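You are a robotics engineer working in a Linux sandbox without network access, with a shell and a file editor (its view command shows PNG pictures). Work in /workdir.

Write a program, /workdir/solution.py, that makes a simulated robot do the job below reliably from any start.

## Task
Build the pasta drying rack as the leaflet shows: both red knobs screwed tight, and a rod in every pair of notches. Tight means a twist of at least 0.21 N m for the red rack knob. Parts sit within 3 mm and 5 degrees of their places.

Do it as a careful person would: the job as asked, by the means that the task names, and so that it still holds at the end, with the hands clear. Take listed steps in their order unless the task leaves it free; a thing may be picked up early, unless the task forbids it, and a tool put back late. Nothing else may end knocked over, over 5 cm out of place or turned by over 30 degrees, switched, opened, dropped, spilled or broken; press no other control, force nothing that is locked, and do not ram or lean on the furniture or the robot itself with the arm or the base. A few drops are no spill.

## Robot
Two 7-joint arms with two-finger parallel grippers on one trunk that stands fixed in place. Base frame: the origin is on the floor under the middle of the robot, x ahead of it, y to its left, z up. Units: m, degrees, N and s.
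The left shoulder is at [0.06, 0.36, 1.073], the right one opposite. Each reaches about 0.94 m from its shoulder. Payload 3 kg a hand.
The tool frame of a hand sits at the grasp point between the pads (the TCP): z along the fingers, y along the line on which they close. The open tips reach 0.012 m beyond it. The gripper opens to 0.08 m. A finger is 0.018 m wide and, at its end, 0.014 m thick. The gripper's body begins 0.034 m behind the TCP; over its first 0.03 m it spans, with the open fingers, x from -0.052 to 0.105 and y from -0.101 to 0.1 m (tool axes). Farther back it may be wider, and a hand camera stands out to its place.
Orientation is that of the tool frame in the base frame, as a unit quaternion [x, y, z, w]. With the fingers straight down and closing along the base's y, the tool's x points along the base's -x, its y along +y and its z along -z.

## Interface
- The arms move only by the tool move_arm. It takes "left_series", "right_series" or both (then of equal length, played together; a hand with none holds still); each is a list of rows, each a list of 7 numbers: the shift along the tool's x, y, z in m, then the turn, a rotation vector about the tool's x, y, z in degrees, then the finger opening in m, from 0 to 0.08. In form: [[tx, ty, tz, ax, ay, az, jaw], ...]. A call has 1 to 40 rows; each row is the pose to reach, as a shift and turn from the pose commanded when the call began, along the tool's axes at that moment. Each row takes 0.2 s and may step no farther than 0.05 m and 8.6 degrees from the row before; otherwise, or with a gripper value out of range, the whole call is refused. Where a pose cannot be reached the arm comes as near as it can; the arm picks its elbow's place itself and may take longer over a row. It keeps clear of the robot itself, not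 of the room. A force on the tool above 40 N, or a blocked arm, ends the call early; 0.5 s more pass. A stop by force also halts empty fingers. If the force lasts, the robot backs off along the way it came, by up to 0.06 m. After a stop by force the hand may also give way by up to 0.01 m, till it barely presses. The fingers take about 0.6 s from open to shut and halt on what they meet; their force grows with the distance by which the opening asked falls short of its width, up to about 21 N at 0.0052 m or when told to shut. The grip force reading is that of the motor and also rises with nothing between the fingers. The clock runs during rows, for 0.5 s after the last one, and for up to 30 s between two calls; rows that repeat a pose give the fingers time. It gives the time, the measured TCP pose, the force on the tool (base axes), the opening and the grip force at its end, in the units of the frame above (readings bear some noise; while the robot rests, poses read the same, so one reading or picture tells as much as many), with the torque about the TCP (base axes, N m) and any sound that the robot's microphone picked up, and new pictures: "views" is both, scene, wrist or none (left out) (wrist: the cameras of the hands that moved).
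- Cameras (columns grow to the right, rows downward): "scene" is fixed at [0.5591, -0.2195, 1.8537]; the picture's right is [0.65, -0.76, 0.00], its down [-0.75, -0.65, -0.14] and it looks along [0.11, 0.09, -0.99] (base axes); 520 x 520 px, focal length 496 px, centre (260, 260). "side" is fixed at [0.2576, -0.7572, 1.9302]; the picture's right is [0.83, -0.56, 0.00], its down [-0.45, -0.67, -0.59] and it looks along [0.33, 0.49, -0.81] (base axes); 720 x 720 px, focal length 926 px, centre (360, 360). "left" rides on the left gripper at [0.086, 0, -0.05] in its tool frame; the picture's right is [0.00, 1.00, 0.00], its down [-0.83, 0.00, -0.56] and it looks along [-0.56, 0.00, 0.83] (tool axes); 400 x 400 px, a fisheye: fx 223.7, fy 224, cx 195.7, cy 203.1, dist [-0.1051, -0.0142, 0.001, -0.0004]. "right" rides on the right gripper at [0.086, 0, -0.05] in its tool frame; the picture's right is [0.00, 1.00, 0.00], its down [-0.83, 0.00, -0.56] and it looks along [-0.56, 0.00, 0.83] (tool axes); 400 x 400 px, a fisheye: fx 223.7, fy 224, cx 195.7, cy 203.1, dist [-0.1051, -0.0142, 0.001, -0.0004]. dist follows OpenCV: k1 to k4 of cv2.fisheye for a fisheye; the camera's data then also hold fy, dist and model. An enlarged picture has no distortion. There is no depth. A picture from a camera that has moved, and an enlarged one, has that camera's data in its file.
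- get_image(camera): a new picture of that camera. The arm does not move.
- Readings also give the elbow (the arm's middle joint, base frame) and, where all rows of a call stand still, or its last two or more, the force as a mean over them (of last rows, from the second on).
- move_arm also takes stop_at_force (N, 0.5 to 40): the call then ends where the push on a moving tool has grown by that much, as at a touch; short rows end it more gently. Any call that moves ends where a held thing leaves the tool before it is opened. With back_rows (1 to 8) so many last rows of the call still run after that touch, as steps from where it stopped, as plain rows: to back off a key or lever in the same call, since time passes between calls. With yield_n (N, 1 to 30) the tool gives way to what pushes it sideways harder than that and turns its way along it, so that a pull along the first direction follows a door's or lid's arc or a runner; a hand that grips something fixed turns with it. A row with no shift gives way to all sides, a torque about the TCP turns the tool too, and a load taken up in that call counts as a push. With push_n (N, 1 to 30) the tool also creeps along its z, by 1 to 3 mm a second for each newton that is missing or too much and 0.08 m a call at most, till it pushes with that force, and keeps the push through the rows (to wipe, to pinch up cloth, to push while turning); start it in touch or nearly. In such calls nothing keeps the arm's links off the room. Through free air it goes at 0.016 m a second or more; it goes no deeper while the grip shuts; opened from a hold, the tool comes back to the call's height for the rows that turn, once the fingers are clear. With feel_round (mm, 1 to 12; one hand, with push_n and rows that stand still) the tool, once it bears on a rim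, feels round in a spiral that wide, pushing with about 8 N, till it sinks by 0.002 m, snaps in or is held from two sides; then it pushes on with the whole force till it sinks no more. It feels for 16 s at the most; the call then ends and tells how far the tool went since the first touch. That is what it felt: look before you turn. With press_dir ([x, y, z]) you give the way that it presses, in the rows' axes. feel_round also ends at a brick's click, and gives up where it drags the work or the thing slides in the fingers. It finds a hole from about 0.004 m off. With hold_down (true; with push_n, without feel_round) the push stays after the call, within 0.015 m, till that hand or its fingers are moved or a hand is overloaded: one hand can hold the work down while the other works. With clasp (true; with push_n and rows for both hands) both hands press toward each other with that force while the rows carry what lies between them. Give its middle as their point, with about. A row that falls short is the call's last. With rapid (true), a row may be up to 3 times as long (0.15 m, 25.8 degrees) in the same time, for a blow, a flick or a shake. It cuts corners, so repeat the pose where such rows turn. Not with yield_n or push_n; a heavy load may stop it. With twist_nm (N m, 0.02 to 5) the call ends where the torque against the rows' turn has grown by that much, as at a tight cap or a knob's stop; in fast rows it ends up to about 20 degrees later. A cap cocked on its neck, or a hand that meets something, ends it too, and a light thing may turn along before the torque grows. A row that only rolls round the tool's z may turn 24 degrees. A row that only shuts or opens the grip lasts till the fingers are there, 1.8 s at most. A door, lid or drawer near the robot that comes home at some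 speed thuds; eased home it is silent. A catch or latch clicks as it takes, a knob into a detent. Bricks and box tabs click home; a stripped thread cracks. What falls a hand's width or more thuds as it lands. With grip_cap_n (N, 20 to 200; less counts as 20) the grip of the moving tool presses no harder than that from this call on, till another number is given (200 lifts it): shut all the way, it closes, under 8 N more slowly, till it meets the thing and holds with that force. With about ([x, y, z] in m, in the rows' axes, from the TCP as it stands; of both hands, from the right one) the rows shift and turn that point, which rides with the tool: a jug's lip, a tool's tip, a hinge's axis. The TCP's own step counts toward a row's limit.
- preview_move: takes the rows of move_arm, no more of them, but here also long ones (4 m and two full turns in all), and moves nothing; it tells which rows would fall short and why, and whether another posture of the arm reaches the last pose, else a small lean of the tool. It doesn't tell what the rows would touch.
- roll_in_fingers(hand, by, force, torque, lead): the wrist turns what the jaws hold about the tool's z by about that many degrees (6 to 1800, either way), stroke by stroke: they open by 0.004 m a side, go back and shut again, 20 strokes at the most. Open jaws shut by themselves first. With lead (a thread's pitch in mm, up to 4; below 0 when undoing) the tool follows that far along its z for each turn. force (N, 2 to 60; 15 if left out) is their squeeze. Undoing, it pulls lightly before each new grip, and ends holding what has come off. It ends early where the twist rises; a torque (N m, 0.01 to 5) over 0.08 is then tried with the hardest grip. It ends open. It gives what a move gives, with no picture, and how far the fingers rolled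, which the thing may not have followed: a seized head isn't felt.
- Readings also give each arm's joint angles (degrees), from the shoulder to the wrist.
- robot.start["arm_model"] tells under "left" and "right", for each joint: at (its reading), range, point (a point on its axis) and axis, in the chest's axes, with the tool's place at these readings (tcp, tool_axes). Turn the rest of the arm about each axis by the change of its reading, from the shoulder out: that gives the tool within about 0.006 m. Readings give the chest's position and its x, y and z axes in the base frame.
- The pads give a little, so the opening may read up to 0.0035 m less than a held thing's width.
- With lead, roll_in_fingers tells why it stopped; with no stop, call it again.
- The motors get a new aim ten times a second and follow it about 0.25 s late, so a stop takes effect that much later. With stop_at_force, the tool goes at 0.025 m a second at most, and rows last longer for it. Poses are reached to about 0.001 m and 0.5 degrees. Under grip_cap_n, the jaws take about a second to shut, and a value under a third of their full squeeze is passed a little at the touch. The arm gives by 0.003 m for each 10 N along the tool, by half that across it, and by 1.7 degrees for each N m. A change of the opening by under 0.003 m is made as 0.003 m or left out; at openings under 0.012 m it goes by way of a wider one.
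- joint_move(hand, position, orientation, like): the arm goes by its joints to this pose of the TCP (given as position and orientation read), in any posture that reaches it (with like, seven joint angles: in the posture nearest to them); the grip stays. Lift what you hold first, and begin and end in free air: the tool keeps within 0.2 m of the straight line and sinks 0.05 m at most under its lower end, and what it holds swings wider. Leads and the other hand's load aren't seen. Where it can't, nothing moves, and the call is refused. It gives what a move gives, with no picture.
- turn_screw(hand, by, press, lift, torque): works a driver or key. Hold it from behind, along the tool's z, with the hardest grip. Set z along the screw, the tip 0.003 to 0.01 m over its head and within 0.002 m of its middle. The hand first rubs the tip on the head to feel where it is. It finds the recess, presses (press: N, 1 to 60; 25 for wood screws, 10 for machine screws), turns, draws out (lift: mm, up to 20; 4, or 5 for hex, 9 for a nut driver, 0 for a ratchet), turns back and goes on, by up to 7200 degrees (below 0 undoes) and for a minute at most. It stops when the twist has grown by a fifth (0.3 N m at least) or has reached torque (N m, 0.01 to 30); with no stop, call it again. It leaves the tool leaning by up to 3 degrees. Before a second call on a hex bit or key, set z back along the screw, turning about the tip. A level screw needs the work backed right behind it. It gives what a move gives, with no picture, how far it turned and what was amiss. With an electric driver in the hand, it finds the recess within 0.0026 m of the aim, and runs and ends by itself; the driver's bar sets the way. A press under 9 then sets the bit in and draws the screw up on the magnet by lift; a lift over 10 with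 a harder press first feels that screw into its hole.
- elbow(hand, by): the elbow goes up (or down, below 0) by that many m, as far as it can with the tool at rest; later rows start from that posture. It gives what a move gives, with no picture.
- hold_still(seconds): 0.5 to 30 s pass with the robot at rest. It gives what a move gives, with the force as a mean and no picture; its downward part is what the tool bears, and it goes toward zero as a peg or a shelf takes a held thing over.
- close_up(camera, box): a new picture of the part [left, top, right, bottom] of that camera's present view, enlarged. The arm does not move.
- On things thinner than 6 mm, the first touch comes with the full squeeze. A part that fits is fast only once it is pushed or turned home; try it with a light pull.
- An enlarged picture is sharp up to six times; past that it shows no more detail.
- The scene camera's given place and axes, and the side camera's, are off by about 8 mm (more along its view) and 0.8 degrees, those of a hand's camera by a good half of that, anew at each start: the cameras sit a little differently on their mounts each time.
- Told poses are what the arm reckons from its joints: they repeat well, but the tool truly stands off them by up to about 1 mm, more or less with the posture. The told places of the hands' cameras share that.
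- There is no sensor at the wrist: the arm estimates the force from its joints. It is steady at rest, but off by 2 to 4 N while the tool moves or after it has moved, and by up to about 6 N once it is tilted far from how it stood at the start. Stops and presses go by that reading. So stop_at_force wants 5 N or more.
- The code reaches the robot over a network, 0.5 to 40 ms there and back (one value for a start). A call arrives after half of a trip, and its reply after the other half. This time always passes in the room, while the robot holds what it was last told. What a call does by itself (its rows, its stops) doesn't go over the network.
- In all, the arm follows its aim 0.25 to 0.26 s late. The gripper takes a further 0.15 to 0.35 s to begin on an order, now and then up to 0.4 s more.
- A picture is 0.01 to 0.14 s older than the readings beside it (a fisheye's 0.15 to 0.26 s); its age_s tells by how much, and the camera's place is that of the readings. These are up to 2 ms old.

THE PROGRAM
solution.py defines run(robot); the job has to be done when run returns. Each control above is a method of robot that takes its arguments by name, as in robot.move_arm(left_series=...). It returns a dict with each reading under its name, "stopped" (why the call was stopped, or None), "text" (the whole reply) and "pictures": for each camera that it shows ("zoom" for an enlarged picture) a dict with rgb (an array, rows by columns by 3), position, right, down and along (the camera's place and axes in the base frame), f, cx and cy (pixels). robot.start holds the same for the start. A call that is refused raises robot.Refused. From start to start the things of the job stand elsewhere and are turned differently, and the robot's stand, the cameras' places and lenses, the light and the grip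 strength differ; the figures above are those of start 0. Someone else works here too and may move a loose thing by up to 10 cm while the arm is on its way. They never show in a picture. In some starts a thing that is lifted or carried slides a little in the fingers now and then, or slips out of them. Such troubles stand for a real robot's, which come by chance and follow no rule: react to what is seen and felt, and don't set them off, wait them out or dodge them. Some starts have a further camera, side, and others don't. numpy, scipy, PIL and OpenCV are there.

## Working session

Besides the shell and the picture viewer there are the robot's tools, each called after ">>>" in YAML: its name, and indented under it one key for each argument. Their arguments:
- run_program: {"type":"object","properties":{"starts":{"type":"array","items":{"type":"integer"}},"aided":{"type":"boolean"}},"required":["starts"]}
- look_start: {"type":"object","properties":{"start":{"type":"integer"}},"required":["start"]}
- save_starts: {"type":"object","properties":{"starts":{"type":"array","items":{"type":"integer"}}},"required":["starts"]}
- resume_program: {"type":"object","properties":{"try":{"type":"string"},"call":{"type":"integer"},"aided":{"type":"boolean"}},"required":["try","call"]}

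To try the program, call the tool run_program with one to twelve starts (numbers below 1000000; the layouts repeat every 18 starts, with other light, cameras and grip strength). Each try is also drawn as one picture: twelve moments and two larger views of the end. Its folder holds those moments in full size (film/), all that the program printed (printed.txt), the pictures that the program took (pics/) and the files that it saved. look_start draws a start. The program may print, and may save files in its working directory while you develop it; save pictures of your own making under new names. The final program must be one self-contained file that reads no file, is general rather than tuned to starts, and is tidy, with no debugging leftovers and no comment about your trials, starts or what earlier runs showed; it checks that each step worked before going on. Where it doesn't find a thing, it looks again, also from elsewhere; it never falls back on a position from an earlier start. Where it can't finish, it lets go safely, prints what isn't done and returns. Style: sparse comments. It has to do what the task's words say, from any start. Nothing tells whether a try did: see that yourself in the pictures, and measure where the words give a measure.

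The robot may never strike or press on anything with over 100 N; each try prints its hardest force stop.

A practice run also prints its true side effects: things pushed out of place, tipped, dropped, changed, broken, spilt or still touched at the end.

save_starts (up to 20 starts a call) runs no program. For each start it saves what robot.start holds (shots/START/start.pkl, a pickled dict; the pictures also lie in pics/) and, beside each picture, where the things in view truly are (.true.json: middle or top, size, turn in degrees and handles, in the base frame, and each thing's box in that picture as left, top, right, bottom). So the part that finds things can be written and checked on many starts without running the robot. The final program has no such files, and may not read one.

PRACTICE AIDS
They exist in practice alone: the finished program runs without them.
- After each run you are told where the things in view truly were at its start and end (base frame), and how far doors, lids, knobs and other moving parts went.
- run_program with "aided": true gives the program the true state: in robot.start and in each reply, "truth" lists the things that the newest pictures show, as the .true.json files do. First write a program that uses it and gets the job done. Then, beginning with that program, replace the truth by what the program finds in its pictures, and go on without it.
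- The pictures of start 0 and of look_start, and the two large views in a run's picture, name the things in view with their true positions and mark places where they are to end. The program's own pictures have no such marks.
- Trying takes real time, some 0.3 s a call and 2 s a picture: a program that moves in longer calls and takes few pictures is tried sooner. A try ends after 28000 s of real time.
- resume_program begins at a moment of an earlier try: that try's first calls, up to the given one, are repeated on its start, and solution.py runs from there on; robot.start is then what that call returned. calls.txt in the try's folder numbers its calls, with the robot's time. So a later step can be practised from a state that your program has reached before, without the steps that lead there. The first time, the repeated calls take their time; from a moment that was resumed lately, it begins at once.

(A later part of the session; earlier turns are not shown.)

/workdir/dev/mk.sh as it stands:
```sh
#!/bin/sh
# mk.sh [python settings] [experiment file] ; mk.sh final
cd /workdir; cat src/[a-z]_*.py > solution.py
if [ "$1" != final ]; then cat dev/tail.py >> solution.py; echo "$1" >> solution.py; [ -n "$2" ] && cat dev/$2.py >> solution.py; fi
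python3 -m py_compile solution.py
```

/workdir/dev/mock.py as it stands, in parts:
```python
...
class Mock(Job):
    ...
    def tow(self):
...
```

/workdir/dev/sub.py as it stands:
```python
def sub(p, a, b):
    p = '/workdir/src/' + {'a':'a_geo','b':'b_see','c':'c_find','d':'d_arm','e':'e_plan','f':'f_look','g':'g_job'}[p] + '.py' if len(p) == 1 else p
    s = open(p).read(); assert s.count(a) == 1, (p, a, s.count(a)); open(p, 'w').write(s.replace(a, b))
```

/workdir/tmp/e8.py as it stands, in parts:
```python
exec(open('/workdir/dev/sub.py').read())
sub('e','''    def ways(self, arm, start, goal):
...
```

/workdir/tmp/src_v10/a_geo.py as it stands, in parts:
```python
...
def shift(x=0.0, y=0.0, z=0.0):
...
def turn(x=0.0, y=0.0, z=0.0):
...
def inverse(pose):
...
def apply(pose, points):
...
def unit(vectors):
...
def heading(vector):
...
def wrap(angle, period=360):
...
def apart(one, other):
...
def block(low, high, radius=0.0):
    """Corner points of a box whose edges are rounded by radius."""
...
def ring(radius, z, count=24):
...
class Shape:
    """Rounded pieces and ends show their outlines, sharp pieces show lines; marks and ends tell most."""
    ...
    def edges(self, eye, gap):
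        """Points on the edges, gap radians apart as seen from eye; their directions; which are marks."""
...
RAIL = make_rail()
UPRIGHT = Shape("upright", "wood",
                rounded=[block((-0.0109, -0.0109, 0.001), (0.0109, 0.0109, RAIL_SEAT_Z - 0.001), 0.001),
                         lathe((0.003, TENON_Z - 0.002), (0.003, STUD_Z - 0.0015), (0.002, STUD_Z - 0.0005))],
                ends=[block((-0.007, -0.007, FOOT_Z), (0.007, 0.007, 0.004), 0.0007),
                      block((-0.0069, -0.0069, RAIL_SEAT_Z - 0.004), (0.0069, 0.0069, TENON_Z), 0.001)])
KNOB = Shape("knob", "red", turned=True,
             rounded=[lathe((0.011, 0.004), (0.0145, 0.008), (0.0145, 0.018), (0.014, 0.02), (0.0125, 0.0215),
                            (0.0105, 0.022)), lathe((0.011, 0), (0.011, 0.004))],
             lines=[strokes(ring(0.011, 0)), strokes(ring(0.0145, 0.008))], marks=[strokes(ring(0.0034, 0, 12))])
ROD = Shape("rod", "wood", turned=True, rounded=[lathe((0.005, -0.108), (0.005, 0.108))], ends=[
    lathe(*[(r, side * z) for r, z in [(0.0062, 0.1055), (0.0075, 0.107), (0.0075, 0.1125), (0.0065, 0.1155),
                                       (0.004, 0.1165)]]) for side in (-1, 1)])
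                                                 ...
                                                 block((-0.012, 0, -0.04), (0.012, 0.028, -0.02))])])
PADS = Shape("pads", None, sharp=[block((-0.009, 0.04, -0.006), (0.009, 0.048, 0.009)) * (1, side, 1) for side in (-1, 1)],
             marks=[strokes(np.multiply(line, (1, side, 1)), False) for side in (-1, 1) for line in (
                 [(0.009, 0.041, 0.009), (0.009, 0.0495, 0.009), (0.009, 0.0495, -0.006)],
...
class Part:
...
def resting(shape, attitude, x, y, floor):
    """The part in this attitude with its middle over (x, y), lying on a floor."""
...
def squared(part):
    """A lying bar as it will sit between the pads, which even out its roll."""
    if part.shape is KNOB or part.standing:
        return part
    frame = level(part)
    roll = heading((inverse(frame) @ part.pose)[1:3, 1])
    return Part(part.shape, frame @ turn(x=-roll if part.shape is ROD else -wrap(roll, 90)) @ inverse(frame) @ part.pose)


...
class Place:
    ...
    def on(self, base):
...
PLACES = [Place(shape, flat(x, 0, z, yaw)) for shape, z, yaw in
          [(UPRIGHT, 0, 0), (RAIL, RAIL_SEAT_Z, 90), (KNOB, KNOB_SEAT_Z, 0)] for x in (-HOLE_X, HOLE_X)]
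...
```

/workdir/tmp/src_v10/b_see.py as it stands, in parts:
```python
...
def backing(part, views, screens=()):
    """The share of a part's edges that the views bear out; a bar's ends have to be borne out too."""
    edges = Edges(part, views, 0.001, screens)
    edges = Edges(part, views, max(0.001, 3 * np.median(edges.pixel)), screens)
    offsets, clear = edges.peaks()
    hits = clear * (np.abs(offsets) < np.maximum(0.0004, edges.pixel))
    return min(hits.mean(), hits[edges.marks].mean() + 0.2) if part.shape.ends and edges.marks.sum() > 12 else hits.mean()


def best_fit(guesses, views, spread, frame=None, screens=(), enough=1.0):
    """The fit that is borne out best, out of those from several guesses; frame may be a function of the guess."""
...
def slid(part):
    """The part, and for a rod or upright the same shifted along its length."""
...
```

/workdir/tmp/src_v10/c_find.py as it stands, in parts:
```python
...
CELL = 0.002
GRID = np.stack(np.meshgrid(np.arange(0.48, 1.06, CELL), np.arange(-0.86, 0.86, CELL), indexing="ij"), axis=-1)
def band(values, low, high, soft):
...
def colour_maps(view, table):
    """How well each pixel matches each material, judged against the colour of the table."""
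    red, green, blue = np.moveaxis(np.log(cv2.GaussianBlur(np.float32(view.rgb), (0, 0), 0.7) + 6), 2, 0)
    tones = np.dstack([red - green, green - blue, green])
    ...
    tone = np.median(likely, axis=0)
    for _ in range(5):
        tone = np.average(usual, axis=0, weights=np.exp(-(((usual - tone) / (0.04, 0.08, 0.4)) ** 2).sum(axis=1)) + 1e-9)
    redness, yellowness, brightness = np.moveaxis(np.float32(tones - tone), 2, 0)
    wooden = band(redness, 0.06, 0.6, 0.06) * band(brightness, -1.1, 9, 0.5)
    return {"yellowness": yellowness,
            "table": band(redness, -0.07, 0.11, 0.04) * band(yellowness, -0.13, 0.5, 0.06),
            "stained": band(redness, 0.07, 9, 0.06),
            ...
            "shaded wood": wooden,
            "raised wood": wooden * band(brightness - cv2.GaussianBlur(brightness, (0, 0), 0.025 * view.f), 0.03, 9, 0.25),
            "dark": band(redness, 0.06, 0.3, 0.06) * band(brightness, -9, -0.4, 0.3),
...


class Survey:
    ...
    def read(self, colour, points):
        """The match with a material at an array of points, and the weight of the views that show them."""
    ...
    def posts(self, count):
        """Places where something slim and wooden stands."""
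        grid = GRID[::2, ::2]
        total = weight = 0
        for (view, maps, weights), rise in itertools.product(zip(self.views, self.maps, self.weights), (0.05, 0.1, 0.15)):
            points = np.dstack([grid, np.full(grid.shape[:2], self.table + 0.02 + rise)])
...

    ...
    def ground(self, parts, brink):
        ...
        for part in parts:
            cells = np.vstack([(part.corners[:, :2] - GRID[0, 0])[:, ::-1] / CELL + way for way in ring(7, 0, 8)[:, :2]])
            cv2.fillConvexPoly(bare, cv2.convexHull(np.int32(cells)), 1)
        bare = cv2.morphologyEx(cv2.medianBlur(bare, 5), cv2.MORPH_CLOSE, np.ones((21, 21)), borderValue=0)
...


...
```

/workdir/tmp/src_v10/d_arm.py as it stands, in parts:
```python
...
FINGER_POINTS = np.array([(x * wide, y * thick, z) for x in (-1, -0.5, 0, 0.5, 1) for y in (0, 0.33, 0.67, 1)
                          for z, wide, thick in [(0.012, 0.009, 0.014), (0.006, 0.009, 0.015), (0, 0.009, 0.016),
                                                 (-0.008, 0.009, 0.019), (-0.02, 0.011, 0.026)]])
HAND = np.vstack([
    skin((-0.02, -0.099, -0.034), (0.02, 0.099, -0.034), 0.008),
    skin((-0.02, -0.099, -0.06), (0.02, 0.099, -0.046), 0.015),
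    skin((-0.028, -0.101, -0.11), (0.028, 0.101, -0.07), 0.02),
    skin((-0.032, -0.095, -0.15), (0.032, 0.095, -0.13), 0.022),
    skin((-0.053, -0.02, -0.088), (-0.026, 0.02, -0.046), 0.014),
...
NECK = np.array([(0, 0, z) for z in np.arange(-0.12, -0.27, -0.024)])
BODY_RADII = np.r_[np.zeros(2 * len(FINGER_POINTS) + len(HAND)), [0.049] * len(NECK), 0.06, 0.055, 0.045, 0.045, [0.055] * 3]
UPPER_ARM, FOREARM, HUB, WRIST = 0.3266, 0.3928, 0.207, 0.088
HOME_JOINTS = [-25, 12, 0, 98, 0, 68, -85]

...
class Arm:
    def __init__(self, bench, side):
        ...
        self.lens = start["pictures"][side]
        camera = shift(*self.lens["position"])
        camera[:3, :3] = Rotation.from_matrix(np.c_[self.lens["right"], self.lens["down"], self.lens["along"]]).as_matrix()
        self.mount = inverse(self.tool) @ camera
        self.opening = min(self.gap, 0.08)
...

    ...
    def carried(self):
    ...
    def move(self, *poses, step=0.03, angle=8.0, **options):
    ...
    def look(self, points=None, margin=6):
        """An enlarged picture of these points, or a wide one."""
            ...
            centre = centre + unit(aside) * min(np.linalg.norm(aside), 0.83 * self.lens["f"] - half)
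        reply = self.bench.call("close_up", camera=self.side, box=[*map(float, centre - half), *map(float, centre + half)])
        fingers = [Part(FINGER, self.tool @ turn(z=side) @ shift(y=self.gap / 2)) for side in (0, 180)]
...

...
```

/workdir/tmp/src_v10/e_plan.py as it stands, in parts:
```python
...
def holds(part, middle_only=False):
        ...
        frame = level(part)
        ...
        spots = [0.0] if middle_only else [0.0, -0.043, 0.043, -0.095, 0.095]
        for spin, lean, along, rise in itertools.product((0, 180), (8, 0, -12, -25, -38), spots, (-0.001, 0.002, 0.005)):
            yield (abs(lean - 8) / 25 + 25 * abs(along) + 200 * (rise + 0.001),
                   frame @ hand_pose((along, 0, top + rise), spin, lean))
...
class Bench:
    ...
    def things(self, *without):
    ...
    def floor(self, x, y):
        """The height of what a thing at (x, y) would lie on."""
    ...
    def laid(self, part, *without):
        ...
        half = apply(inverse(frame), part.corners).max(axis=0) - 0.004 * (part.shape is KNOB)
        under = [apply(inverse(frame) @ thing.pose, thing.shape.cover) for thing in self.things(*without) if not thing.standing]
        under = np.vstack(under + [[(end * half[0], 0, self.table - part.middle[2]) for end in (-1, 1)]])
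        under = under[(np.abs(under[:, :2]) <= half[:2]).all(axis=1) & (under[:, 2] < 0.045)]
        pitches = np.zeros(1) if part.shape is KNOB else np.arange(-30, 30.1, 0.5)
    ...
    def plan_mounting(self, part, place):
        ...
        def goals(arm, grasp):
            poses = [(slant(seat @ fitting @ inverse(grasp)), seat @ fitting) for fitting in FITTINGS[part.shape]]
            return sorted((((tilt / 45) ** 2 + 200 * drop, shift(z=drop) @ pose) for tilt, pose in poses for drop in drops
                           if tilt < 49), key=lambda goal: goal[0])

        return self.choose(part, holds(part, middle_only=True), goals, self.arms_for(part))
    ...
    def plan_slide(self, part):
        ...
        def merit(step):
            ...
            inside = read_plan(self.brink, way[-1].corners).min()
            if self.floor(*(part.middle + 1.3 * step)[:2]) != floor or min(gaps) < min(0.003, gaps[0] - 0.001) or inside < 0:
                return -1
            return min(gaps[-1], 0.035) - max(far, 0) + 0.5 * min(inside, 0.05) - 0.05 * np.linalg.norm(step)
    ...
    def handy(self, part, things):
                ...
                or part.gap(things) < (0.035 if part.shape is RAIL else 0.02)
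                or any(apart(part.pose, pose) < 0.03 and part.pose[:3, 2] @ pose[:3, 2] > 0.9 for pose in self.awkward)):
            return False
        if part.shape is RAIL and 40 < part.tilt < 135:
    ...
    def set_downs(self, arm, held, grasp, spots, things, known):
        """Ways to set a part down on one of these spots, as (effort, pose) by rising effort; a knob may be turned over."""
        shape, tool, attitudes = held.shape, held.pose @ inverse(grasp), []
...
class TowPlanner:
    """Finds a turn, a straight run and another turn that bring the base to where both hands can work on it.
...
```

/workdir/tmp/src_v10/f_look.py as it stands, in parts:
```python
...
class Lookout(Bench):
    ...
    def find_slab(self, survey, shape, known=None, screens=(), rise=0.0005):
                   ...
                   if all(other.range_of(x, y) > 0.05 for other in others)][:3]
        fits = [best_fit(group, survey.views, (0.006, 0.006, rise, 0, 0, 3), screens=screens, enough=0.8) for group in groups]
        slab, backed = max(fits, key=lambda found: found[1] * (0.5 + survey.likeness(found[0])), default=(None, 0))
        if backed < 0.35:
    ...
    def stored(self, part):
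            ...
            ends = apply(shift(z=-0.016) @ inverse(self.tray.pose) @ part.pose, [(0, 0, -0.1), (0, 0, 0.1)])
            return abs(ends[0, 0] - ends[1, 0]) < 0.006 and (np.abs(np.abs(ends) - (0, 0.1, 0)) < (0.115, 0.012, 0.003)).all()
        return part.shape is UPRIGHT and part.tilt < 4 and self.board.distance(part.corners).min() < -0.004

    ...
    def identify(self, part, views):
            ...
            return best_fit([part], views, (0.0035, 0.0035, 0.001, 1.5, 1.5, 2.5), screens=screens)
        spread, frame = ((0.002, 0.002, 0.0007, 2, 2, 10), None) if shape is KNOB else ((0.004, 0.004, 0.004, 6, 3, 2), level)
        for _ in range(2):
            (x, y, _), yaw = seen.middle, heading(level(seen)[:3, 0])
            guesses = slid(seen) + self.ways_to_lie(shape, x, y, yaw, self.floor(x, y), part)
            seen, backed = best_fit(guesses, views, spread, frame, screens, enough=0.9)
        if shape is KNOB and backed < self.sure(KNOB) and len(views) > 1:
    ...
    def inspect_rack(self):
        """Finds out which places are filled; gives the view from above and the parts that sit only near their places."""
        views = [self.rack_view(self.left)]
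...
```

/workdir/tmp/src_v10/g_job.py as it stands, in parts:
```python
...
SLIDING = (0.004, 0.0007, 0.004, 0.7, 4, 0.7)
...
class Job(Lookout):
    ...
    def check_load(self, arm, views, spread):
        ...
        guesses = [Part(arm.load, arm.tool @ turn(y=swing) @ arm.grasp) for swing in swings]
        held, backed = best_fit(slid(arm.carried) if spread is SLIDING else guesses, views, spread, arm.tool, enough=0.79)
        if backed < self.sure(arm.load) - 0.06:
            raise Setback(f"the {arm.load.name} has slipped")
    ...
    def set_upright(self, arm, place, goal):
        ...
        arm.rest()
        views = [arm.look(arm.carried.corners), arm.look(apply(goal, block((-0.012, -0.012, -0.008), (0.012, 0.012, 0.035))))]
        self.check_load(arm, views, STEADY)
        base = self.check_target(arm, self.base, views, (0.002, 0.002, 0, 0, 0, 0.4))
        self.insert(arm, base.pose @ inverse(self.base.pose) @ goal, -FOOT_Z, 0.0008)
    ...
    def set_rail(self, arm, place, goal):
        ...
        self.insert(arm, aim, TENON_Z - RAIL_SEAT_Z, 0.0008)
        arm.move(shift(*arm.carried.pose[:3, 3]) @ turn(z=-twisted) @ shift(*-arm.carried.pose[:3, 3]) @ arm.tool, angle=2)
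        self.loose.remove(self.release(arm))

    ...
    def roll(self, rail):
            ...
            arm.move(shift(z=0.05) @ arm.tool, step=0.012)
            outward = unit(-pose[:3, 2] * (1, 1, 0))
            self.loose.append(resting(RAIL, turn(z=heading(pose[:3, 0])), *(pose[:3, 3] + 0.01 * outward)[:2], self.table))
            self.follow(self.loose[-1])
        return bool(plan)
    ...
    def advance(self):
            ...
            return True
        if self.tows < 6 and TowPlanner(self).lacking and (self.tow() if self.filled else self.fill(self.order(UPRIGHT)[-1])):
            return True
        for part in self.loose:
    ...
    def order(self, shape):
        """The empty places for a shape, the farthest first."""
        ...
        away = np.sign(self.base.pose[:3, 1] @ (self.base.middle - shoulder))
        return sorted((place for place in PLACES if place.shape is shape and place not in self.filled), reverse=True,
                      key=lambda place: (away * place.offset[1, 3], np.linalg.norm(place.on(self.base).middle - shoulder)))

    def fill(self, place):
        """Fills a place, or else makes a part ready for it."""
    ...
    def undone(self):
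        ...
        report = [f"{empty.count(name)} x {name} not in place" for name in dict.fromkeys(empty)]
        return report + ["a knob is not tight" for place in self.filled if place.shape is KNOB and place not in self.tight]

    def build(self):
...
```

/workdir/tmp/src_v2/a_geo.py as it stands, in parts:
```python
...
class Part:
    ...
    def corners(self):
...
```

```bash
cd /workdir; cat > tmp/e9.py <<'EOF'
exec(open('/workdir/dev/sub.py').read())
sub('a','''PADS = Shape("pads", None, sharp=[block(''','''PADS = Shape("pads", None,
             sharp=[block(''')
sub('a','''    return Part(part.shape, frame @ turn(x=-roll if part.shape is ROD else -wrap(roll, 90)) @ inverse(frame) @ part.pose)
''','''    excess = roll if part.shape is ROD else wrap(roll, 90)
    return Part(part.shape, frame @ turn(x=-excess) @ inverse(frame) @ part.pose)
''')
sub('b','''    return min(hits.mean(), hits[edges.marks].mean() + 0.2) if part.shape.ends and edges.marks.sum() > 12 else hits.mean()
''','''    if part.shape.ends and edges.marks.sum() > 12:
        return min(hits.mean(), hits[edges.marks].mean() + 0.2)
    return hits.mean()
''')
sub('c','''        tone = np.average(usual, axis=0, weights=np.exp(-(((usual - tone) / (0.04, 0.08, 0.4)) ** 2).sum(axis=1)) + 1e-9)
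''','''        nearness = np.exp(-(((usual - tone) / (0.04, 0.08, 0.4)) ** 2).sum(axis=1))
        tone = np.average(usual, axis=0, weights=nearness + 1e-9)
''')
sub('c','''    return {"yellowness": yellowness,
''','''    lighter = brightness - cv2.GaussianBlur(brightness, (0, 0), 0.025 * view.f)
    return {"yellowness": yellowness,
''')
sub('c','''band(brightness - cv2.GaussianBlur(brightness, (0, 0), 0.025 * view.f), 0.03, 9, 0.25)''','''band(lighter, 0.03, 9, 0.25)''')
sub('c','''        grid = GRID[::2, ::2]
''','''        grid, layers = GRID[::2, ::2], zip(self.views, self.maps, self.weights)
''')
sub('c','''itertools.product(zip(self.views, self.maps, self.weights), (0.05''','''itertools.product(layers, (0.05''')
sub('c','''            cells = np.vstack([(part.corners[:, :2] - GRID[0, 0])[:, ::-1] / CELL + way for way in ring(7, 0, 8)[:, :2]])
''','''            corners = (part.corners[:, :2] - GRID[0, 0])[:, ::-1] / CELL
            cells = np.vstack([corners + way for way in ring(7, 0, 8)[:, :2]])
''')
sub('d','''BODY_RADII = np.r_[np.zeros(2 * len(FINGER_POINTS) + len(HAND)), [0.049] * len(NECK), 0.06, 0.055, 0.045, 0.045, [0.055] * 3]
''','''BODY_RADII = np.r_[np.zeros(2 * len(FINGER_POINTS) + len(HAND)), [0.049] * len(NECK),
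                   0.06, 0.055, 0.045, 0.045, 0.055, 0.055, 0.055]
''')
sub('d','''        camera = shift(*self.lens["position"])
        camera[:3, :3] = Rotation.from_matrix(np.c_[self.lens["right"], self.lens["down"], self.lens["along"]]).as_matrix()
''','''        camera, axes = shift(*self.lens["position"]), np.c_[self.lens["right"], self.lens["down"], self.lens["along"]]
        camera[:3, :3] = Rotation.from_matrix(axes).as_matrix()
''')
sub('d','''box=[*map(float, centre - half), *map(float, centre + half)])''','''box=np.r_[centre - half, centre + half].tolist())''')
sub('e','''        for spin, lean, along, rise in itertools.product((0, 180), (8, 0, -12, -25, -38), spots, (-0.001, 0.002, 0.005)):
''','''        leans, rises = (8, 0, -12, -25, -38), (-0.001, 0.002, 0.005)
        for spin, lean, along, rise in itertools.product((0, 180), leans, spots, rises):
''')
sub('e','''        under = [apply(inverse(frame) @ thing.pose, thing.shape.cover) for thing in self.things(*without) if not thing.standing]
''','''        under = [apply(inverse(frame) @ thing.pose, thing.shape.cover)
                 for thing in self.things(*without) if not thing.standing]
''')
sub('e','''            return sorted((((tilt / 45) ** 2 + 200 * drop, shift(z=drop) @ pose) for tilt, pose in poses for drop in drops
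                           if tilt < 49), key=lambda goal: goal[0])
''','''            return sorted((((tilt / 45) ** 2 + 200 * drop, shift(z=drop) @ pose)
                           for tilt, pose in poses for drop in drops if tilt < 49), key=lambda goal: goal[0])
''')
sub('e','''            if self.floor(*(part.middle + 1.3 * step)[:2]) != floor or min(gaps) < min(0.003, gaps[0] - 0.001) or inside < 0:
''','''            blocked = min(gaps) < min(0.003, gaps[0] - 0.001)
            if blocked or inside < 0 or self.floor(*(part.middle + 1.3 * step)[:2]) != floor:
''')
sub('e','''                or any(apart(part.pose, pose) < 0.03 and part.pose[:3, 2] @ pose[:3, 2] > 0.9 for pose in self.awkward)):
''','''                or any(apart(part.pose, old) < 0.03 and part.pose[:3, 2] @ old[:3, 2] > 0.9 for old in self.awkward)):
''')
sub('e','''"""Ways to set a part down on one of these spots, as (effort, pose) by rising effort; a knob may be turned over."""''','''"""Ways to set a part down on these spots, as (effort, pose) by rising effort; a knob may be turned over."""''')
sub('f','''        fits = [best_fit(group, survey.views, (0.006, 0.006, rise, 0, 0, 3), screens=screens, enough=0.8) for group in groups]
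''','''        spread = 0.006, 0.006, rise, 0, 0, 3
        fits = [best_fit(group, survey.views, spread, screens=screens, enough=0.8) for group in groups]
''')
sub('f','''            return abs(ends[0, 0] - ends[1, 0]) < 0.006 and (np.abs(np.abs(ends) - (0, 0.1, 0)) < (0.115, 0.012, 0.003)).all()
''','''            straight = abs(ends[0, 0] - ends[1, 0]) < 0.006
            return straight and (np.abs(np.abs(ends) - (0, 0.1, 0)) < (0.115, 0.012, 0.003)).all()
''')
sub('f','''        spread, frame = ((0.002, 0.002, 0.0007, 2, 2, 10), None) if shape is KNOB else ((0.004, 0.004, 0.004, 6, 3, 2), level)
''','''        spread = (0.002, 0.002, 0.0007, 2, 2, 10) if shape is KNOB else (0.004, 0.004, 0.004, 6, 3, 2)
''')
sub('f','''best_fit(guesses, views, spread, frame, screens, enough=0.9)''','''best_fit(guesses, views, spread, None if shape is KNOB else level, screens, enough=0.9)''')
sub('f','''"""Finds out which places are filled; gives the view from above and the parts that sit only near their places."""''','''"""Finds out which places are filled; gives the view from above and the parts that are only near a place."""''')
sub('g','''        held, backed = best_fit(slid(arm.carried) if spread is SLIDING else guesses, views, spread, arm.tool, enough=0.79)
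''','''        guesses = slid(arm.carried) if spread is SLIDING else guesses
        held, backed = best_fit(guesses, views, spread, arm.tool, enough=0.79)
''')
sub('g','''        views = [arm.look(arm.carried.corners), arm.look(apply(goal, block((-0.012, -0.012, -0.008), (0.012, 0.012, 0.035))))]
''','''        views = [arm.look(arm.carried.corners),
                 arm.look(apply(goal, block((-0.012, -0.012, -0.008), (0.012, 0.012, 0.035))))]
''')
sub('g','''        arm.move(shift(*arm.carried.pose[:3, 3]) @ turn(z=-twisted) @ shift(*-arm.carried.pose[:3, 3]) @ arm.tool, angle=2)
''','''        pivot = arm.carried.pose[:3, 3]
        arm.move(shift(*pivot) @ turn(z=-twisted) @ shift(*-pivot) @ arm.tool, angle=2)
''')
sub('g','''            outward = unit(-pose[:3, 2] * (1, 1, 0))
            self.loose.append(resting(RAIL, turn(z=heading(pose[:3, 0])), *(pose[:3, 3] + 0.01 * outward)[:2], self.table))
''','''            x, y = pose[:2, 3] - 0.01 * unit(pose[:2, 2])
            self.loose.append(resting(RAIL, turn(z=heading(pose[:3, 0])), x, y, self.table))
''')
sub('g','''        if self.tows < 6 and TowPlanner(self).lacking and (self.tow() if self.filled else self.fill(self.order(UPRIGHT)[-1])):
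''','''        unhandy = self.tows < 6 and TowPlanner(self).lacking
        if unhandy and (self.tow() if self.filled else self.fill(self.order(UPRIGHT)[-1])):
''')
sub('g','''        return sorted((place for place in PLACES if place.shape is shape and place not in self.filled), reverse=True,
                      key=lambda place: (away * place.offset[1, 3], np.linalg.norm(place.on(self.base).middle - shoulder)))
''','''        empty = {place: (away * place.offset[1, 3], np.linalg.norm(place.on(self.base).middle - shoulder))
                 for place in PLACES if place.shape is shape and place not in self.filled}
        return sorted(empty, key=empty.get, reverse=True)
''')
sub('g','''        return report + ["a knob is not tight" for place in self.filled if place.shape is KNOB and place not in self.tight]
''','''        return report + ["a knob is not tight" for place in set(self.filled) - self.tight if place.shape is KNOB]
''')
EOF
python tmp/e9.py; awk 'length>120 {print FILENAME":"FNR":"$0}' src/*.py; N=32 timeout 400 python dev/mock.py "[0,5,9,12]" | cut -c1-330; cat dev/tail.py | head -80
```

```text
0 OK cpu 18 sim 459 short 0.000 slack 0.009 knoL25>46@0.70,0.53 knoL25>25@0.65,0.60 knoL0>0@0.72,0.51 knoL25>46@0.65,0.57 knoL25>46@0.72,0.50 uprL20>20 [l sl20 hole+0.09 turn-7 run(-0.000,0.037) turn-14] tow(0.700,-0.018,59) uprL20>20 raiL8>8 raiL8>8 knoL0 knoL0 rodR7>0 rodR0>37 rodR0>37 rodR0>37 rodR0>0 rodR7>37 rodR7>37 rodR15
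5 OK cpu 19 sim 427 short 0.000 slack 0.015 slide raiL8>8@0.72,0.58 knoL47>25@0.70,0.54 tip knoL25>46@0.62,0.55 uprL20>20 uprL20>20 raiL8>8 raiL8>8 knoL0 knoL0 rodR7>30 rodR0>37 rodR0>37 rodR0>37 rodR0>0 rodR7>37 rodR7>37 rodR15>37
9 OK cpu 20 sim 432 short 0.000 slack 0.020 knoL25>46@0.72,0.60 knoL25>46@0.72,0.57 uprL20>20 [r sl20 hole-0.09 turn14 run(0.000,0.062) turn0] tow(0.725,0.027,63) uprL20>20 raiL8>8 raiL38>37@0.65,0.50 raiL7>8 knoL0 knoL0 rodR7>15 rodR0>37 rodR0>37 rodR0>37 rodR7>0 rodR7>37 rodR7>37 rodR15>37
12 OK cpu 23 sim 441 short 0.000 slack 0.015 knoL25>46@0.65,0.65 knoL25>46@0.75,0.62 knoL25>46@0.65,0.62 knoL25>46@0.74,0.59 uprL20>20 [l sl20 hole-0.09 turn-7 run(-0.000,-0.050) turn0] tow(0.712,0.044,-117) uprL20>20 raiL8>8 raiL8>8 knoL0 knoL0 rodR7>15 rodR0>37 rodR0>37 rodR0>37 rodR0>0 rodR7>37 rodR7>37 rodR15>37


# ================================================================ DEV TAIL
import pickle, os, time, sys, traceback, io, inspect
np.set_printoptions(suppress=True, linewidth=200, precision=4)
MM = np.array([1e3, 1e3, 1e3, 1, 1, 1])
SHAPES = {s.name: s for s in (BASE, BOARD, TRAY, RAIL, UPRIGHT, KNOB, ROD, FINGER, PALM, PADS)}
class D:
    n = 0; views = []; log = None; job = None; truth = None; t0 = time.time()
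def note(*a):
    print(*a, file=D.log, flush=True)
def caller():
    out = []
    f = sys._getframe(2)
    while f:
        n = f.f_code.co_name
        if not n.startswith(('<', 'dev_')) and n not in ('play', 'move', 'best_fit', 'identify', 'look_at_load', 'advance', 'build', 'run', 'mount'): out.append(n)
        if n in ('run',): break
        f = f.f_back
    return '<'.join(out[:4])
_call = Bench.call
def dev_call(self, name, **a):
    reply = _call(self, name, **a); D.n += 1; D.reply = reply
    if name != 'close_up' and name != 'get_image':
        h = a.get('hand') or ('right' if 'right_series' in a else 'left' if 'left_series' in a else D.hand); D.hand = h
        arm = self.left if h == 'left' else self.right
        c = arm.coordinates(arm.tool)
        note(D.n, 't%.0f' % reply['clock'], name[:4], h[0].upper(), len(a.get(h + '_series', '')), caller(), {k: v for k, v in a.items() if 'series' not in k and k != 'seconds'} or '',
             c[:3], 'yaw%.1f sl%.0f' % (c[6], slant(arm.tool)), 'F', reply[h + '_contact_force'], 'T', reply[h + '_torque'], 'gap', reply[h + '_finger_gap'], reply[h + '_grasp_force'], 'q', ' '.join('%d' % q for q in reply[h + '_joint angles']))
        for l in reply['text'].split('\n'):
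            if l and not l.startswith(('left_', 'right_', 'chest', 'clock', 'left joints', 'right joints', 'stops so', 'truth')): note('   >>', l[:300])
        if reply['stopped']: note('   STOPPED:', reply['stopped'][:200])
    return reply
D.hand = 'left'
Bench.call = dev_call
_look = Arm.look
def dev_look(self, *a, **k):
    v = _look(self, *a, **k); v.number = len(D.views)
    v.entry = dict(tag='%d/%d %s' % (v.number, D.n, caller()), pic=dict(rgb=v.rgb, f=v.f, cx=v.centre[0] + .5, cy=v.centre[1] + .5), tool=v.tool, mount=self.mount, side=self.side,
                   screens=[s.pose for s in v.screens[:2]], parts=[], truth=D.reply.get('truth'), view=v)
    D.views.append(v.entry); note(D.n, 'LOOK', v.number, caller(), 'f%d' % v.f)
    return v
Arm.look = dev_look
def true_parts(things):
    P = []
    for t in things or []:
        c = np.array(t['centre']); n = t['name']
        if 'rack base' in n: P.append((BASE, c, t))
        if 'upright' in n: P.append((UPRIGHT, c + [0, 0, .00075], t))
        if 'notched rail' in n: P.append((RAIL, c, t))
        if 'knob' in n: P.append((KNOB, c, t))
        if 'drying rod' in n: P.append((ROD, c, t))
        if 'parts board' in n: P.append((BOARD, c, t))
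    return P
def versus(part, views):
    T = [(np.linalg.norm(c - part.middle), c, t) for s, c, t in true_parts(views[-1].entry['truth']) if s is part.shape]
    if not T: return ''
    d, c, t = min(T, key=lambda x: x[0])
    return 'err %s true yaw %s tilt %s' % (((part.middle - c) * 1e3).round(1), t['yaw'], t['tilt'])
_fit = fit
def dev_fit(part, views, spread, frame=None, screens=()):
    seen, backed = _fit(part, views, spread, frame, screens)
    who = caller()
    if not who.startswith(('solve_mount', 'sight_planes')):
        F = shift(*part.middle) if frame is None else frame
        note('   FIT', part.shape.name, [v.number for v in views][-3:], who.split('<')[0], '%.2f' % backed, 'mid', seen.middle, 'yaw%.1f tilt%.1f' % (heading(seen.pose[:3, 2 if part.shape is ROD else 0]), seen.tilt),
             'moved', (untwist(inverse(F) @ seen.pose @ inverse(part.pose) @ F) * MM).round(1), versus(seen, views))
        for v in views: v.entry.setdefault('fits', []).append((part.shape.name, part.pose, seen.pose, backed))
    return seen, backed
fit = dev_fit
class Pick(pickle.Pickler):
    def persistent_id(self, o):
        if isinstance(o, Shape): return ('shape', o.name)
        if isinstance(o, Place): return ('place', PLACES.index(o))
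        if o is D.robot: return ('robot', 0)
        if isinstance(o, Part): return None
        if isinstance(o, Job): return ('job', 0)
class Unpick(pickle.Unpickler):
    def persistent_load(self, p): return SHAPES[p[1]] if p[0] == 'shape' else PLACES[p[1]] if p[0] == 'place' else D.robot if p[0] == 'robot' else D.job
def plain(o):
```

```bash
cd /workdir; awk 'length>120 {print FILENAME":"FNR}' src/*.py; cp -r src tmp/src_v11; sh dev/mk.sh final; wc -l solution.py; grep -n "#" solution.py | grep -v "# ------" ; grep -n -i "trial\|start [0-9]\|truth\|pickle\|open(\|debug\|earlier run" solution.py; tail -12 solution.py; ls runs | tail -3
```

```text
2191 solution.py
1245:            # Only a pull along the fingers' closing line does not tip the base.
                self.tight &= set(self.filled)


def run(robot):
    job = Job(robot)
    job.build()
    for step in job.let_go, job.park:
        try:
            step()
        except Setback as setback:
            print(f"setback: {setback}")
    print("not done: " + "; ".join(job.undone()) if job.undone() else "the rack is built")
048_start52
048_start54
048_start59
```

>>> run_program:
  starts: [100,101,102,103,104,105]
  aided: false

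```text
start 100: the program ran to its end; ended at 987 s after 577 calls; force stops 0; side effects: none; picture: runs/049_start100/film.png
truly, at the start (base frame, m): pasta rack base middle [0.781, -0.066, 0.755], turned 138.0 degrees; pasta rack upright middle [0.836, 0.222, 0.843], turned -90.0 degrees; notched rail middle [0.835, 0.37, 0.765], turned 73.0 degrees; pasta rack upright middle [0.766, 0.222, 0.843], turned -90.0 degrees; notched rail middle [0.751, 0.294, 0.765], turned -90.0 degrees; drying rod middle [0.663, -0.365, 0.76], turned 177.0 degrees; drying rod middle [0.692, -0.367, 0.76], turned -3.0 degrees; drying rod middle [0.723, -0.369, 0.76], turned 177.0 degrees; drying rod middle [0.753, -0.371, 0.76], turned 177.0 degrees; drying rod middle [0.783, -0.373, 0.76], turned 177.0 degrees; drying rod middle [0.813, -0.374, 0.76], turned 177.0 degrees; drying rod middle [0.842, -0.376, 0.76], turned -3.0 degrees; drying rod middle [0.873, -0.378, 0.76], turned 177.0 degrees; red rack knob middle [0.701, 0.221, 0.767], turned -90.0 degrees; red rack knob middle [0.785, 0.142, 0.751], turned 62.0 degrees; pasta rack parts board middle [0.751, 0.282, 0.752], turned -90.0 degrees
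truly, at the end (base frame, m): pasta rack base middle [0.668, -0.005, 0.755], turned 92.0 degrees; pasta rack upright middle [0.672, -0.095, 0.85], turned -86.0 degrees; notched rail middle [0.665, 0.085, 0.929], turned 92.0 degrees; pasta rack upright middle [0.665, 0.085, 0.85], turned -176.0 degrees; notched rail middle [0.672, -0.095, 0.929], turned -88.0 degrees; drying rod middle [0.777, -0.001, 0.934], turned -178.0 degrees; drying rod middle [0.751, -0.002, 0.934], turned 2.0 degrees; drying rod middle [0.725, -0.003, 0.934], turned 2.0 degrees; drying rod middle [0.699, -0.003, 0.934], turned 2.0 degrees; drying rod middle [0.639, -0.005, 0.934], turned -178.0 degrees; drying rod middle [0.612, -0.006, 0.934], turned 2.0 degrees; drying rod middle [0.586, -0.007, 0.934], turned 2.0 degrees; drying rod middle [0.561, -0.008, 0.934], turned 2.0 degrees; red rack knob middle [0.672, -0.095, 0.949], turned -108.0 degrees; red rack knob middle [0.665, 0.085, 0.949], turned 28.0 degrees; orange tea towel middle [0.718, -0.677, 0.761], its own corners [[0.66, -0.575, 0.741], [0.747, -0.606, 0.741], [0.809, -0.623, 0.741], [0.709, -0.787, 0.741]], 25% lying open
the rack is built

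start 101: the program ran to its end; ended at 1175 s after 681 calls; force stops 1, the hardest at 45 N; side effects: none; picture: runs/049_start101/film.png
truly, at the start (base frame, m): pasta rack base middle [0.783, 0.102, 0.755], turned 27.0 degrees; pasta rack upright middle [0.855, 0.37, 0.843], turned -90.0 degrees; notched rail middle [0.77, 0.5, 0.765], turned -90.0 degrees; pasta rack upright middle [0.785, 0.37, 0.843], turned -90.0 degrees; notched rail middle [0.77, 0.442, 0.765], turned -90.0 degrees; drying rod middle [0.663, -0.224, 0.76], turned 179.0 degrees; drying rod middle [0.692, -0.225, 0.76], turned -1.0 degrees; drying rod middle [0.723, -0.225, 0.76], turned 179.0 degrees; drying rod middle [0.753, -0.225, 0.76], turned 179.0 degrees; drying rod middle [0.783, -0.226, 0.76], turned 179.0 degrees; drying rod middle [0.813, -0.226, 0.76], turned 179.0 degrees; drying rod middle [0.842, -0.226, 0.76], turned -1.0 degrees; drying rod middle [0.873, -0.227, 0.76], turned 179.0 degrees; red rack knob middle [0.72, 0.37, 0.767], turned -90.0 degrees; red rack knob middle [0.637, 0.38, 0.767], turned 78.0 degrees; pasta rack parts board middle [0.77, 0.43, 0.752], turned -90.0 degrees
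truly, at the end (base frame, m): pasta rack base middle [0.703, 0.076, 0.755], turned 25.0 degrees; pasta rack upright middle [0.784, 0.114, 0.85], turned -153.0 degrees; notched rail middle [0.622, 0.037, 0.929], turned -155.0 degrees; pasta rack upright middle [0.622, 0.037, 0.85], turned -156.0 degrees; notched rail middle [0.784, 0.114, 0.929], turned -155.0 degrees; drying rod middle [0.656, 0.173, 0.934], turned 115.0 degrees; drying rod middle [0.668, 0.15, 0.934], turned 115.0 degrees; drying rod middle [0.679, 0.127, 0.934], turned 115.0 degrees; drying rod middle [0.69, 0.103, 0.934], turned 115.0 degrees; drying rod middle [0.716, 0.049, 0.934], turned 115.0 degrees; drying rod middle [0.726, 0.025, 0.934], turned 115.0 degrees; drying rod middle [0.738, 0.002, 0.934], turned 115.0 degrees; drying rod middle [0.748, -0.022, 0.934], turned 115.0 degrees; red rack knob middle [0.784, 0.114, 0.949], turned -105.0 degrees; red rack knob middle [0.622, 0.037, 0.949], turned -110.0 degrees; orange tea towel middle [0.718, -0.527, 0.761], its own corners [[0.66, -0.425, 0.741], [0.747, -0.456, 0.741], [0.809, -0.473, 0.741], [0.709, -0.637, 0.741]], 25% lying open
setback: the knob has slipped
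setback: stopped in row 1 (left hand): the force on the tool passed its limit at 45 N (the readings are from after the stop); the commanded pose is now the measured one
the rack is built

start 102: the program ran to its end; ended at 1410 s after 806 calls; force stops 0; side effects: none; picture: runs/049_start102/film.png
truly, at the start (base frame, m): pasta rack base middle [0.756, 0.021, 0.755], turned -110.0 degrees; pasta rack upright middle [0.855, 0.32, 0.843], turned -90.0 degrees; notched rail middle [0.765, 0.486, 0.764], turned 73.0 degrees; pasta rack upright middle [0.785, 0.32, 0.843], turned -90.0 degrees; notched rail middle [0.786, 0.391, 0.765], turned -93.0 degrees; drying rod middle [0.666, -0.27, 0.76], turned 180.0 degrees; drying rod middle [0.694, -0.27, 0.76], turned 0.0 degrees; drying rod middle [0.726, -0.27, 0.76], turned 180.0 degrees; drying rod middle [0.756, -0.27, 0.76], turned 180.0 degrees; drying rod middle [0.786, -0.27, 0.76], turned 180.0 degrees; drying rod middle [0.816, -0.27, 0.76], turned 180.0 degrees; drying rod middle [0.844, -0.27, 0.76], turned 0.0 degrees; drying rod middle [0.876, -0.27, 0.76], turned 180.0 degrees; red rack knob middle [0.726, 0.241, 0.751], turned 106.0 degrees; red rack knob middle [0.599, 0.311, 0.751], turned -18.0 degrees; rod board middle [0.77, -0.27, 0.752], turned -90.0 degrees
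truly, at the end (base frame, m): pasta rack base middle [0.728, 0.036, 0.755], turned -115.0 degrees; pasta rack upright middle [0.69, -0.046, 0.85], turned 157.0 degrees; notched rail middle [0.765, 0.118, 0.929], turned 66.0 degrees; pasta rack upright middle [0.765, 0.118, 0.85], turned -27.0 degrees; notched rail middle [0.69, -0.045, 0.929], turned -114.0 degrees; drying rod middle [0.826, -0.007, 0.934], turned -25.0 degrees; drying rod middle [0.802, 0.003, 0.934], turned -25.0 degrees; drying rod middle [0.779, 0.014, 0.934], turned -25.0 degrees; drying rod middle [0.755, 0.024, 0.934], turned -25.0 degrees; drying rod middle [0.7, 0.049, 0.934], turned -25.0 degrees; drying rod middle [0.676, 0.059, 0.934], turned -25.0 degrees; drying rod middle [0.652, 0.069, 0.934], turned -25.0 degrees; drying rod middle [0.629, 0.08, 0.934], turned -25.0 degrees; red rack knob middle [0.69, -0.046, 0.949], turned 65.0 degrees; red rack knob middle [0.765, 0.118, 0.949], turned -17.0 degrees; orange tea towel middle [0.718, -0.577, 0.761], its own corners [[0.66, -0.475, 0.741], [0.747, -0.506, 0.741], [0.809, -0.523, 0.741], [0.709, -0.687, 0.741]], 25% lying open
setback: stopped in row 4 (left hand): the held thing left the tool; the commanded pose is now the measured one
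setback: stopped in row 5 (left hand): the held thing left the tool; the commanded pose is now the measured one
the rack is built

start 103: the program ran to its end; ended at 3351 s after 1732 calls; force stops 1, the hardest at 40 N; side effects: none; picture: runs/049_start103/film.png
truly, at the start (base frame, m): pasta rack base middle [0.785, 0.088, 0.755], turned -30.0 degrees; pasta rack upright middle [0.855, 0.37, 0.843], turned -90.0 degrees; notched rail middle [0.797, 0.514, 0.765], turned 76.0 degrees; pasta rack upright middle [0.785, 0.37, 0.843], turned -90.0 degrees; notched rail middle [0.77, 0.442, 0.765], turned -90.0 degrees; drying rod middle [0.662, -0.248, 0.76], turned -179.0 degrees; drying rod middle [0.691, -0.247, 0.76], turned 1.0 degrees; drying rod middle [0.722, -0.246, 0.76], turned -179.0 degrees; drying rod middle [0.752, -0.246, 0.76], turned -179.0 degrees; drying rod middle [0.782, -0.245, 0.76], turned -179.0 degrees; drying rod middle [0.812, -0.244, 0.76], turned -179.0 degrees; drying rod middle [0.841, -0.244, 0.76], turned 1.0 degrees; drying rod middle [0.872, -0.243, 0.76], turned -179.0 degrees; red rack knob middle [0.821, 0.288, 0.751], turned 164.0 degrees; red rack knob middle [0.622, 0.323, 0.751], turned -113.0 degrees; rod board middle [0.767, -0.245, 0.752], turned -89.0 degrees
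truly, at the end (base frame, m): pasta rack base middle [0.702, 0.061, 0.755], turned 33.0 degrees; pasta rack upright middle [0.777, 0.11, 0.85], turned -146.0 degrees; notched rail middle [0.627, 0.011, 0.929], turned 33.0 degrees; pasta rack upright middle [0.627, 0.011, 0.851], turned -55.0 degrees; notched rail middle [0.777, 0.11, 0.929], turned -146.0 degrees; drying rod middle [0.643, 0.152, 0.934], turned 123.0 degrees; drying rod middle [0.761, -0.03, 0.934], turned -57.0 degrees; drying rod middle [0.657, 0.129, 0.934], turned 123.0 degrees; drying rod middle [0.671, 0.107, 0.934], turned 123.0 degrees; drying rod middle [0.686, 0.086, 0.934], turned 123.0 degrees; drying rod middle [0.719, 0.036, 0.934], turned 123.0 degrees; drying rod middle [0.733, 0.014, 0.934], turned 123.0 degrees; drying rod middle [0.79, -0.595, 0.753], turned 134.0 degrees; red rack knob middle [0.626, 0.011, 0.949], turned -13.0 degrees; red rack knob middle [0.777, 0.11, 0.949], turned 146.0 degrees; orange tea towel middle [0.724, -0.534, 0.755], its own corners [[0.66, -0.425, 0.741], [0.747, -0.456, 0.741], [0.859, -0.494, 0.741], [0.727, -0.651, 0.742]], 29% lying open
setback: stopped in row 1 (left hand): the force on the tool passed its limit at 40 N (the readings are from after the stop); the commanded pose is now the measured one
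setback: the fingers missed the rod
setback: the rod is not where it was expected
setback: one rod was not found
setback: the rod is not where it was expected
setback: one rod was not found
setback: one rod was not found
setback: one rod was not found
setback: one rod was not found
setback: one rod was not found
setback: one rod was not found
setback: one rod was not found
setback: one rod was not found
setback: one rod was not found
setback: no rod can be taken
setback: one rod was not found
setback: one rod was not found
setback: one rod was not found
setback: one rod was not found
setback: one rod was not found
not done: 1 x rod not in place

start 104: the program ran to its end; ended at 1065 s after 653 calls; force stops 0; side effects: none; picture: runs/049_start104/film.png
truly, at the start (base frame, m): pasta rack base middle [0.783, -0.031, 0.755], turned 157.0 degrees; pasta rack upright middle [0.82, 0.222, 0.843], turned -89.0 degrees; notched rail middle [0.753, 0.37, 0.765], turned -99.0 degrees; pasta rack upright middle [0.75, 0.22, 0.843], turned -89.0 degrees; notched rail middle [0.734, 0.292, 0.765], turned -89.0 degrees; drying rod middle [0.664, -0.369, 0.76], turned -179.0 degrees; drying rod middle [0.693, -0.369, 0.76], turned 1.0 degrees; drying rod middle [0.724, -0.368, 0.76], turned -179.0 degrees; drying rod middle [0.754, -0.368, 0.76], turned -179.0 degrees; drying rod middle [0.784, -0.368, 0.76], turned -179.0 degrees; drying rod middle [0.814, -0.367, 0.76], turned -179.0 degrees; drying rod middle [0.843, -0.367, 0.76], turned 1.0 degrees; drying rod middle [0.874, -0.367, 0.76], turned -179.0 degrees; red rack knob middle [0.685, 0.219, 0.767], turned -89.0 degrees; red rack knob middle [0.63, 0.217, 0.767], turned -89.0 degrees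; rod board middle [0.769, -0.368, 0.752], turned -89.0 degrees
truly, at the end (base frame, m): pasta rack base middle [0.701, -0.022, 0.755], turned -124.0 degrees; pasta rack upright middle [0.752, 0.053, 0.85], turned -33.0 degrees; notched rail middle [0.65, -0.096, 0.929], turned -125.0 degrees; pasta rack upright middle [0.65, -0.096, 0.85], turned -123.0 degrees; notched rail middle [0.752, 0.053, 0.929], turned -125.0 degrees; drying rod middle [0.789, -0.084, 0.934], turned 146.0 degrees; drying rod middle [0.768, -0.068, 0.934], turned -34.0 degrees; drying rod middle [0.747, -0.054, 0.934], turned -34.0 degrees; drying rod middle [0.726, -0.039, 0.934], turned -34.0 degrees; drying rod middle [0.677, -0.004, 0.934], turned 146.0 degrees; drying rod middle [0.655, 0.01, 0.934], turned -34.0 degrees; drying rod middle [0.634, 0.025, 0.934], turned -34.0 degrees; drying rod middle [0.613, 0.04, 0.934], turned -34.0 degrees; red rack knob middle [0.65, -0.096, 0.949], turned -109.0 degrees; red rack knob middle [0.752, 0.053, 0.949], turned -100.0 degrees; orange tea towel middle [0.718, -0.677, 0.761], its own corners [[0.66, -0.575, 0.741], [0.747, -0.606, 0.741], [0.809, -0.623, 0.741], [0.709, -0.787, 0.741]], 25% lying open
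setback: stopped in row 5 (right hand): the held thing left the tool; the commanded pose is now the measured one
the rack is built

start 105: the program ran to its end; ended at 4577 s after 2073 calls; force stops 0; side effects: none; picture: runs/049_start105/film.png
truly, at the start (base frame, m): pasta rack base middle [0.806, 0.081, 0.755], turned 140.0 degrees; pasta rack upright middle [0.854, 0.318, 0.843], turned -95.0 degrees; notched rail middle [0.78, 0.455, 0.765], turned -95.0 degrees; pasta rack upright middle [0.784, 0.324, 0.843], turned -95.0 degrees; notched rail middle [0.775, 0.397, 0.765], turned -95.0 degrees; drying rod middle [0.664, -0.289, 0.76], turned 174.0 degrees; drying rod middle [0.692, -0.292, 0.76], turned -6.0 degrees; drying rod middle [0.723, -0.296, 0.76], turned 174.0 degrees; drying rod middle [0.753, -0.299, 0.76], turned 174.0 degrees; drying rod middle [0.783, -0.302, 0.76], turned 174.0 degrees; drying rod middle [0.813, -0.306, 0.76], turned 174.0 degrees; drying rod middle [0.841, -0.309, 0.76], turned -6.0 degrees; drying rod middle [0.872, -0.312, 0.76], turned 174.0 degrees; red rack knob middle [0.658, 0.363, 0.767], turned 74.0 degrees; red rack knob middle [0.781, 0.266, 0.753], turned -138.0 degrees; rod board middle [0.767, -0.301, 0.752], turned -96.0 degrees
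truly, at the end (base frame, m): pasta rack base middle [0.712, 0.056, 0.755], turned -142.0 degrees; pasta rack upright middle [0.783, 0.111, 0.851], turned -142.0 degrees; notched rail middle [0.643, 0.001, 0.929], turned -142.0 degrees; pasta rack upright middle [0.642, 0.001, 0.851], turned -51.0 degrees; notched rail middle [0.782, 0.111, 0.929], turned -144.0 degrees; drying rod middle [0.778, -0.03, 0.934], turned 128.0 degrees; drying rod middle [0.762, -0.009, 0.934], turned -52.0 degrees; drying rod middle [0.745, 0.011, 0.934], turned -52.0 degrees; drying rod middle [0.73, 0.032, 0.934], turned -52.0 degrees; drying rod middle [0.693, 0.079, 0.934], turned 128.0 degrees; drying rod middle [0.678, 0.1, 0.934], turned -52.0 degrees; drying rod middle [0.662, 0.121, 0.934], turned -52.0 degrees; drying rod middle [0.647, 0.142, 0.934], turned -52.0 degrees; red rack knob middle [0.782, 0.111, 0.949], turned -8.0 degrees; red rack knob middle [0.643, 0.002, 0.949], turned 123.0 degrees; orange tea towel middle [0.718, -0.577, 0.761], its own corners [[0.66, -0.475, 0.741], [0.747, -0.506, 0.741], [0.809, -0.523, 0.741], [0.709, -0.687, 0.741]], 25% lying open
setback: stopped in row 4 (left hand): the held thing left the tool; the commanded pose is now the measured one
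setback: one upright was not found
setback: one upright was not found
setback: one upright was not found
setback: one upright was not found
setback: one upright was not found
setback: one upright was not found
setback: one upright was not found
setback: no upright can be taken
setback: one upright was not found
setback: one upright was not found
setback: one upright was not found
setback: one upright was not found
setback: no upright can be taken
the rack is built
```

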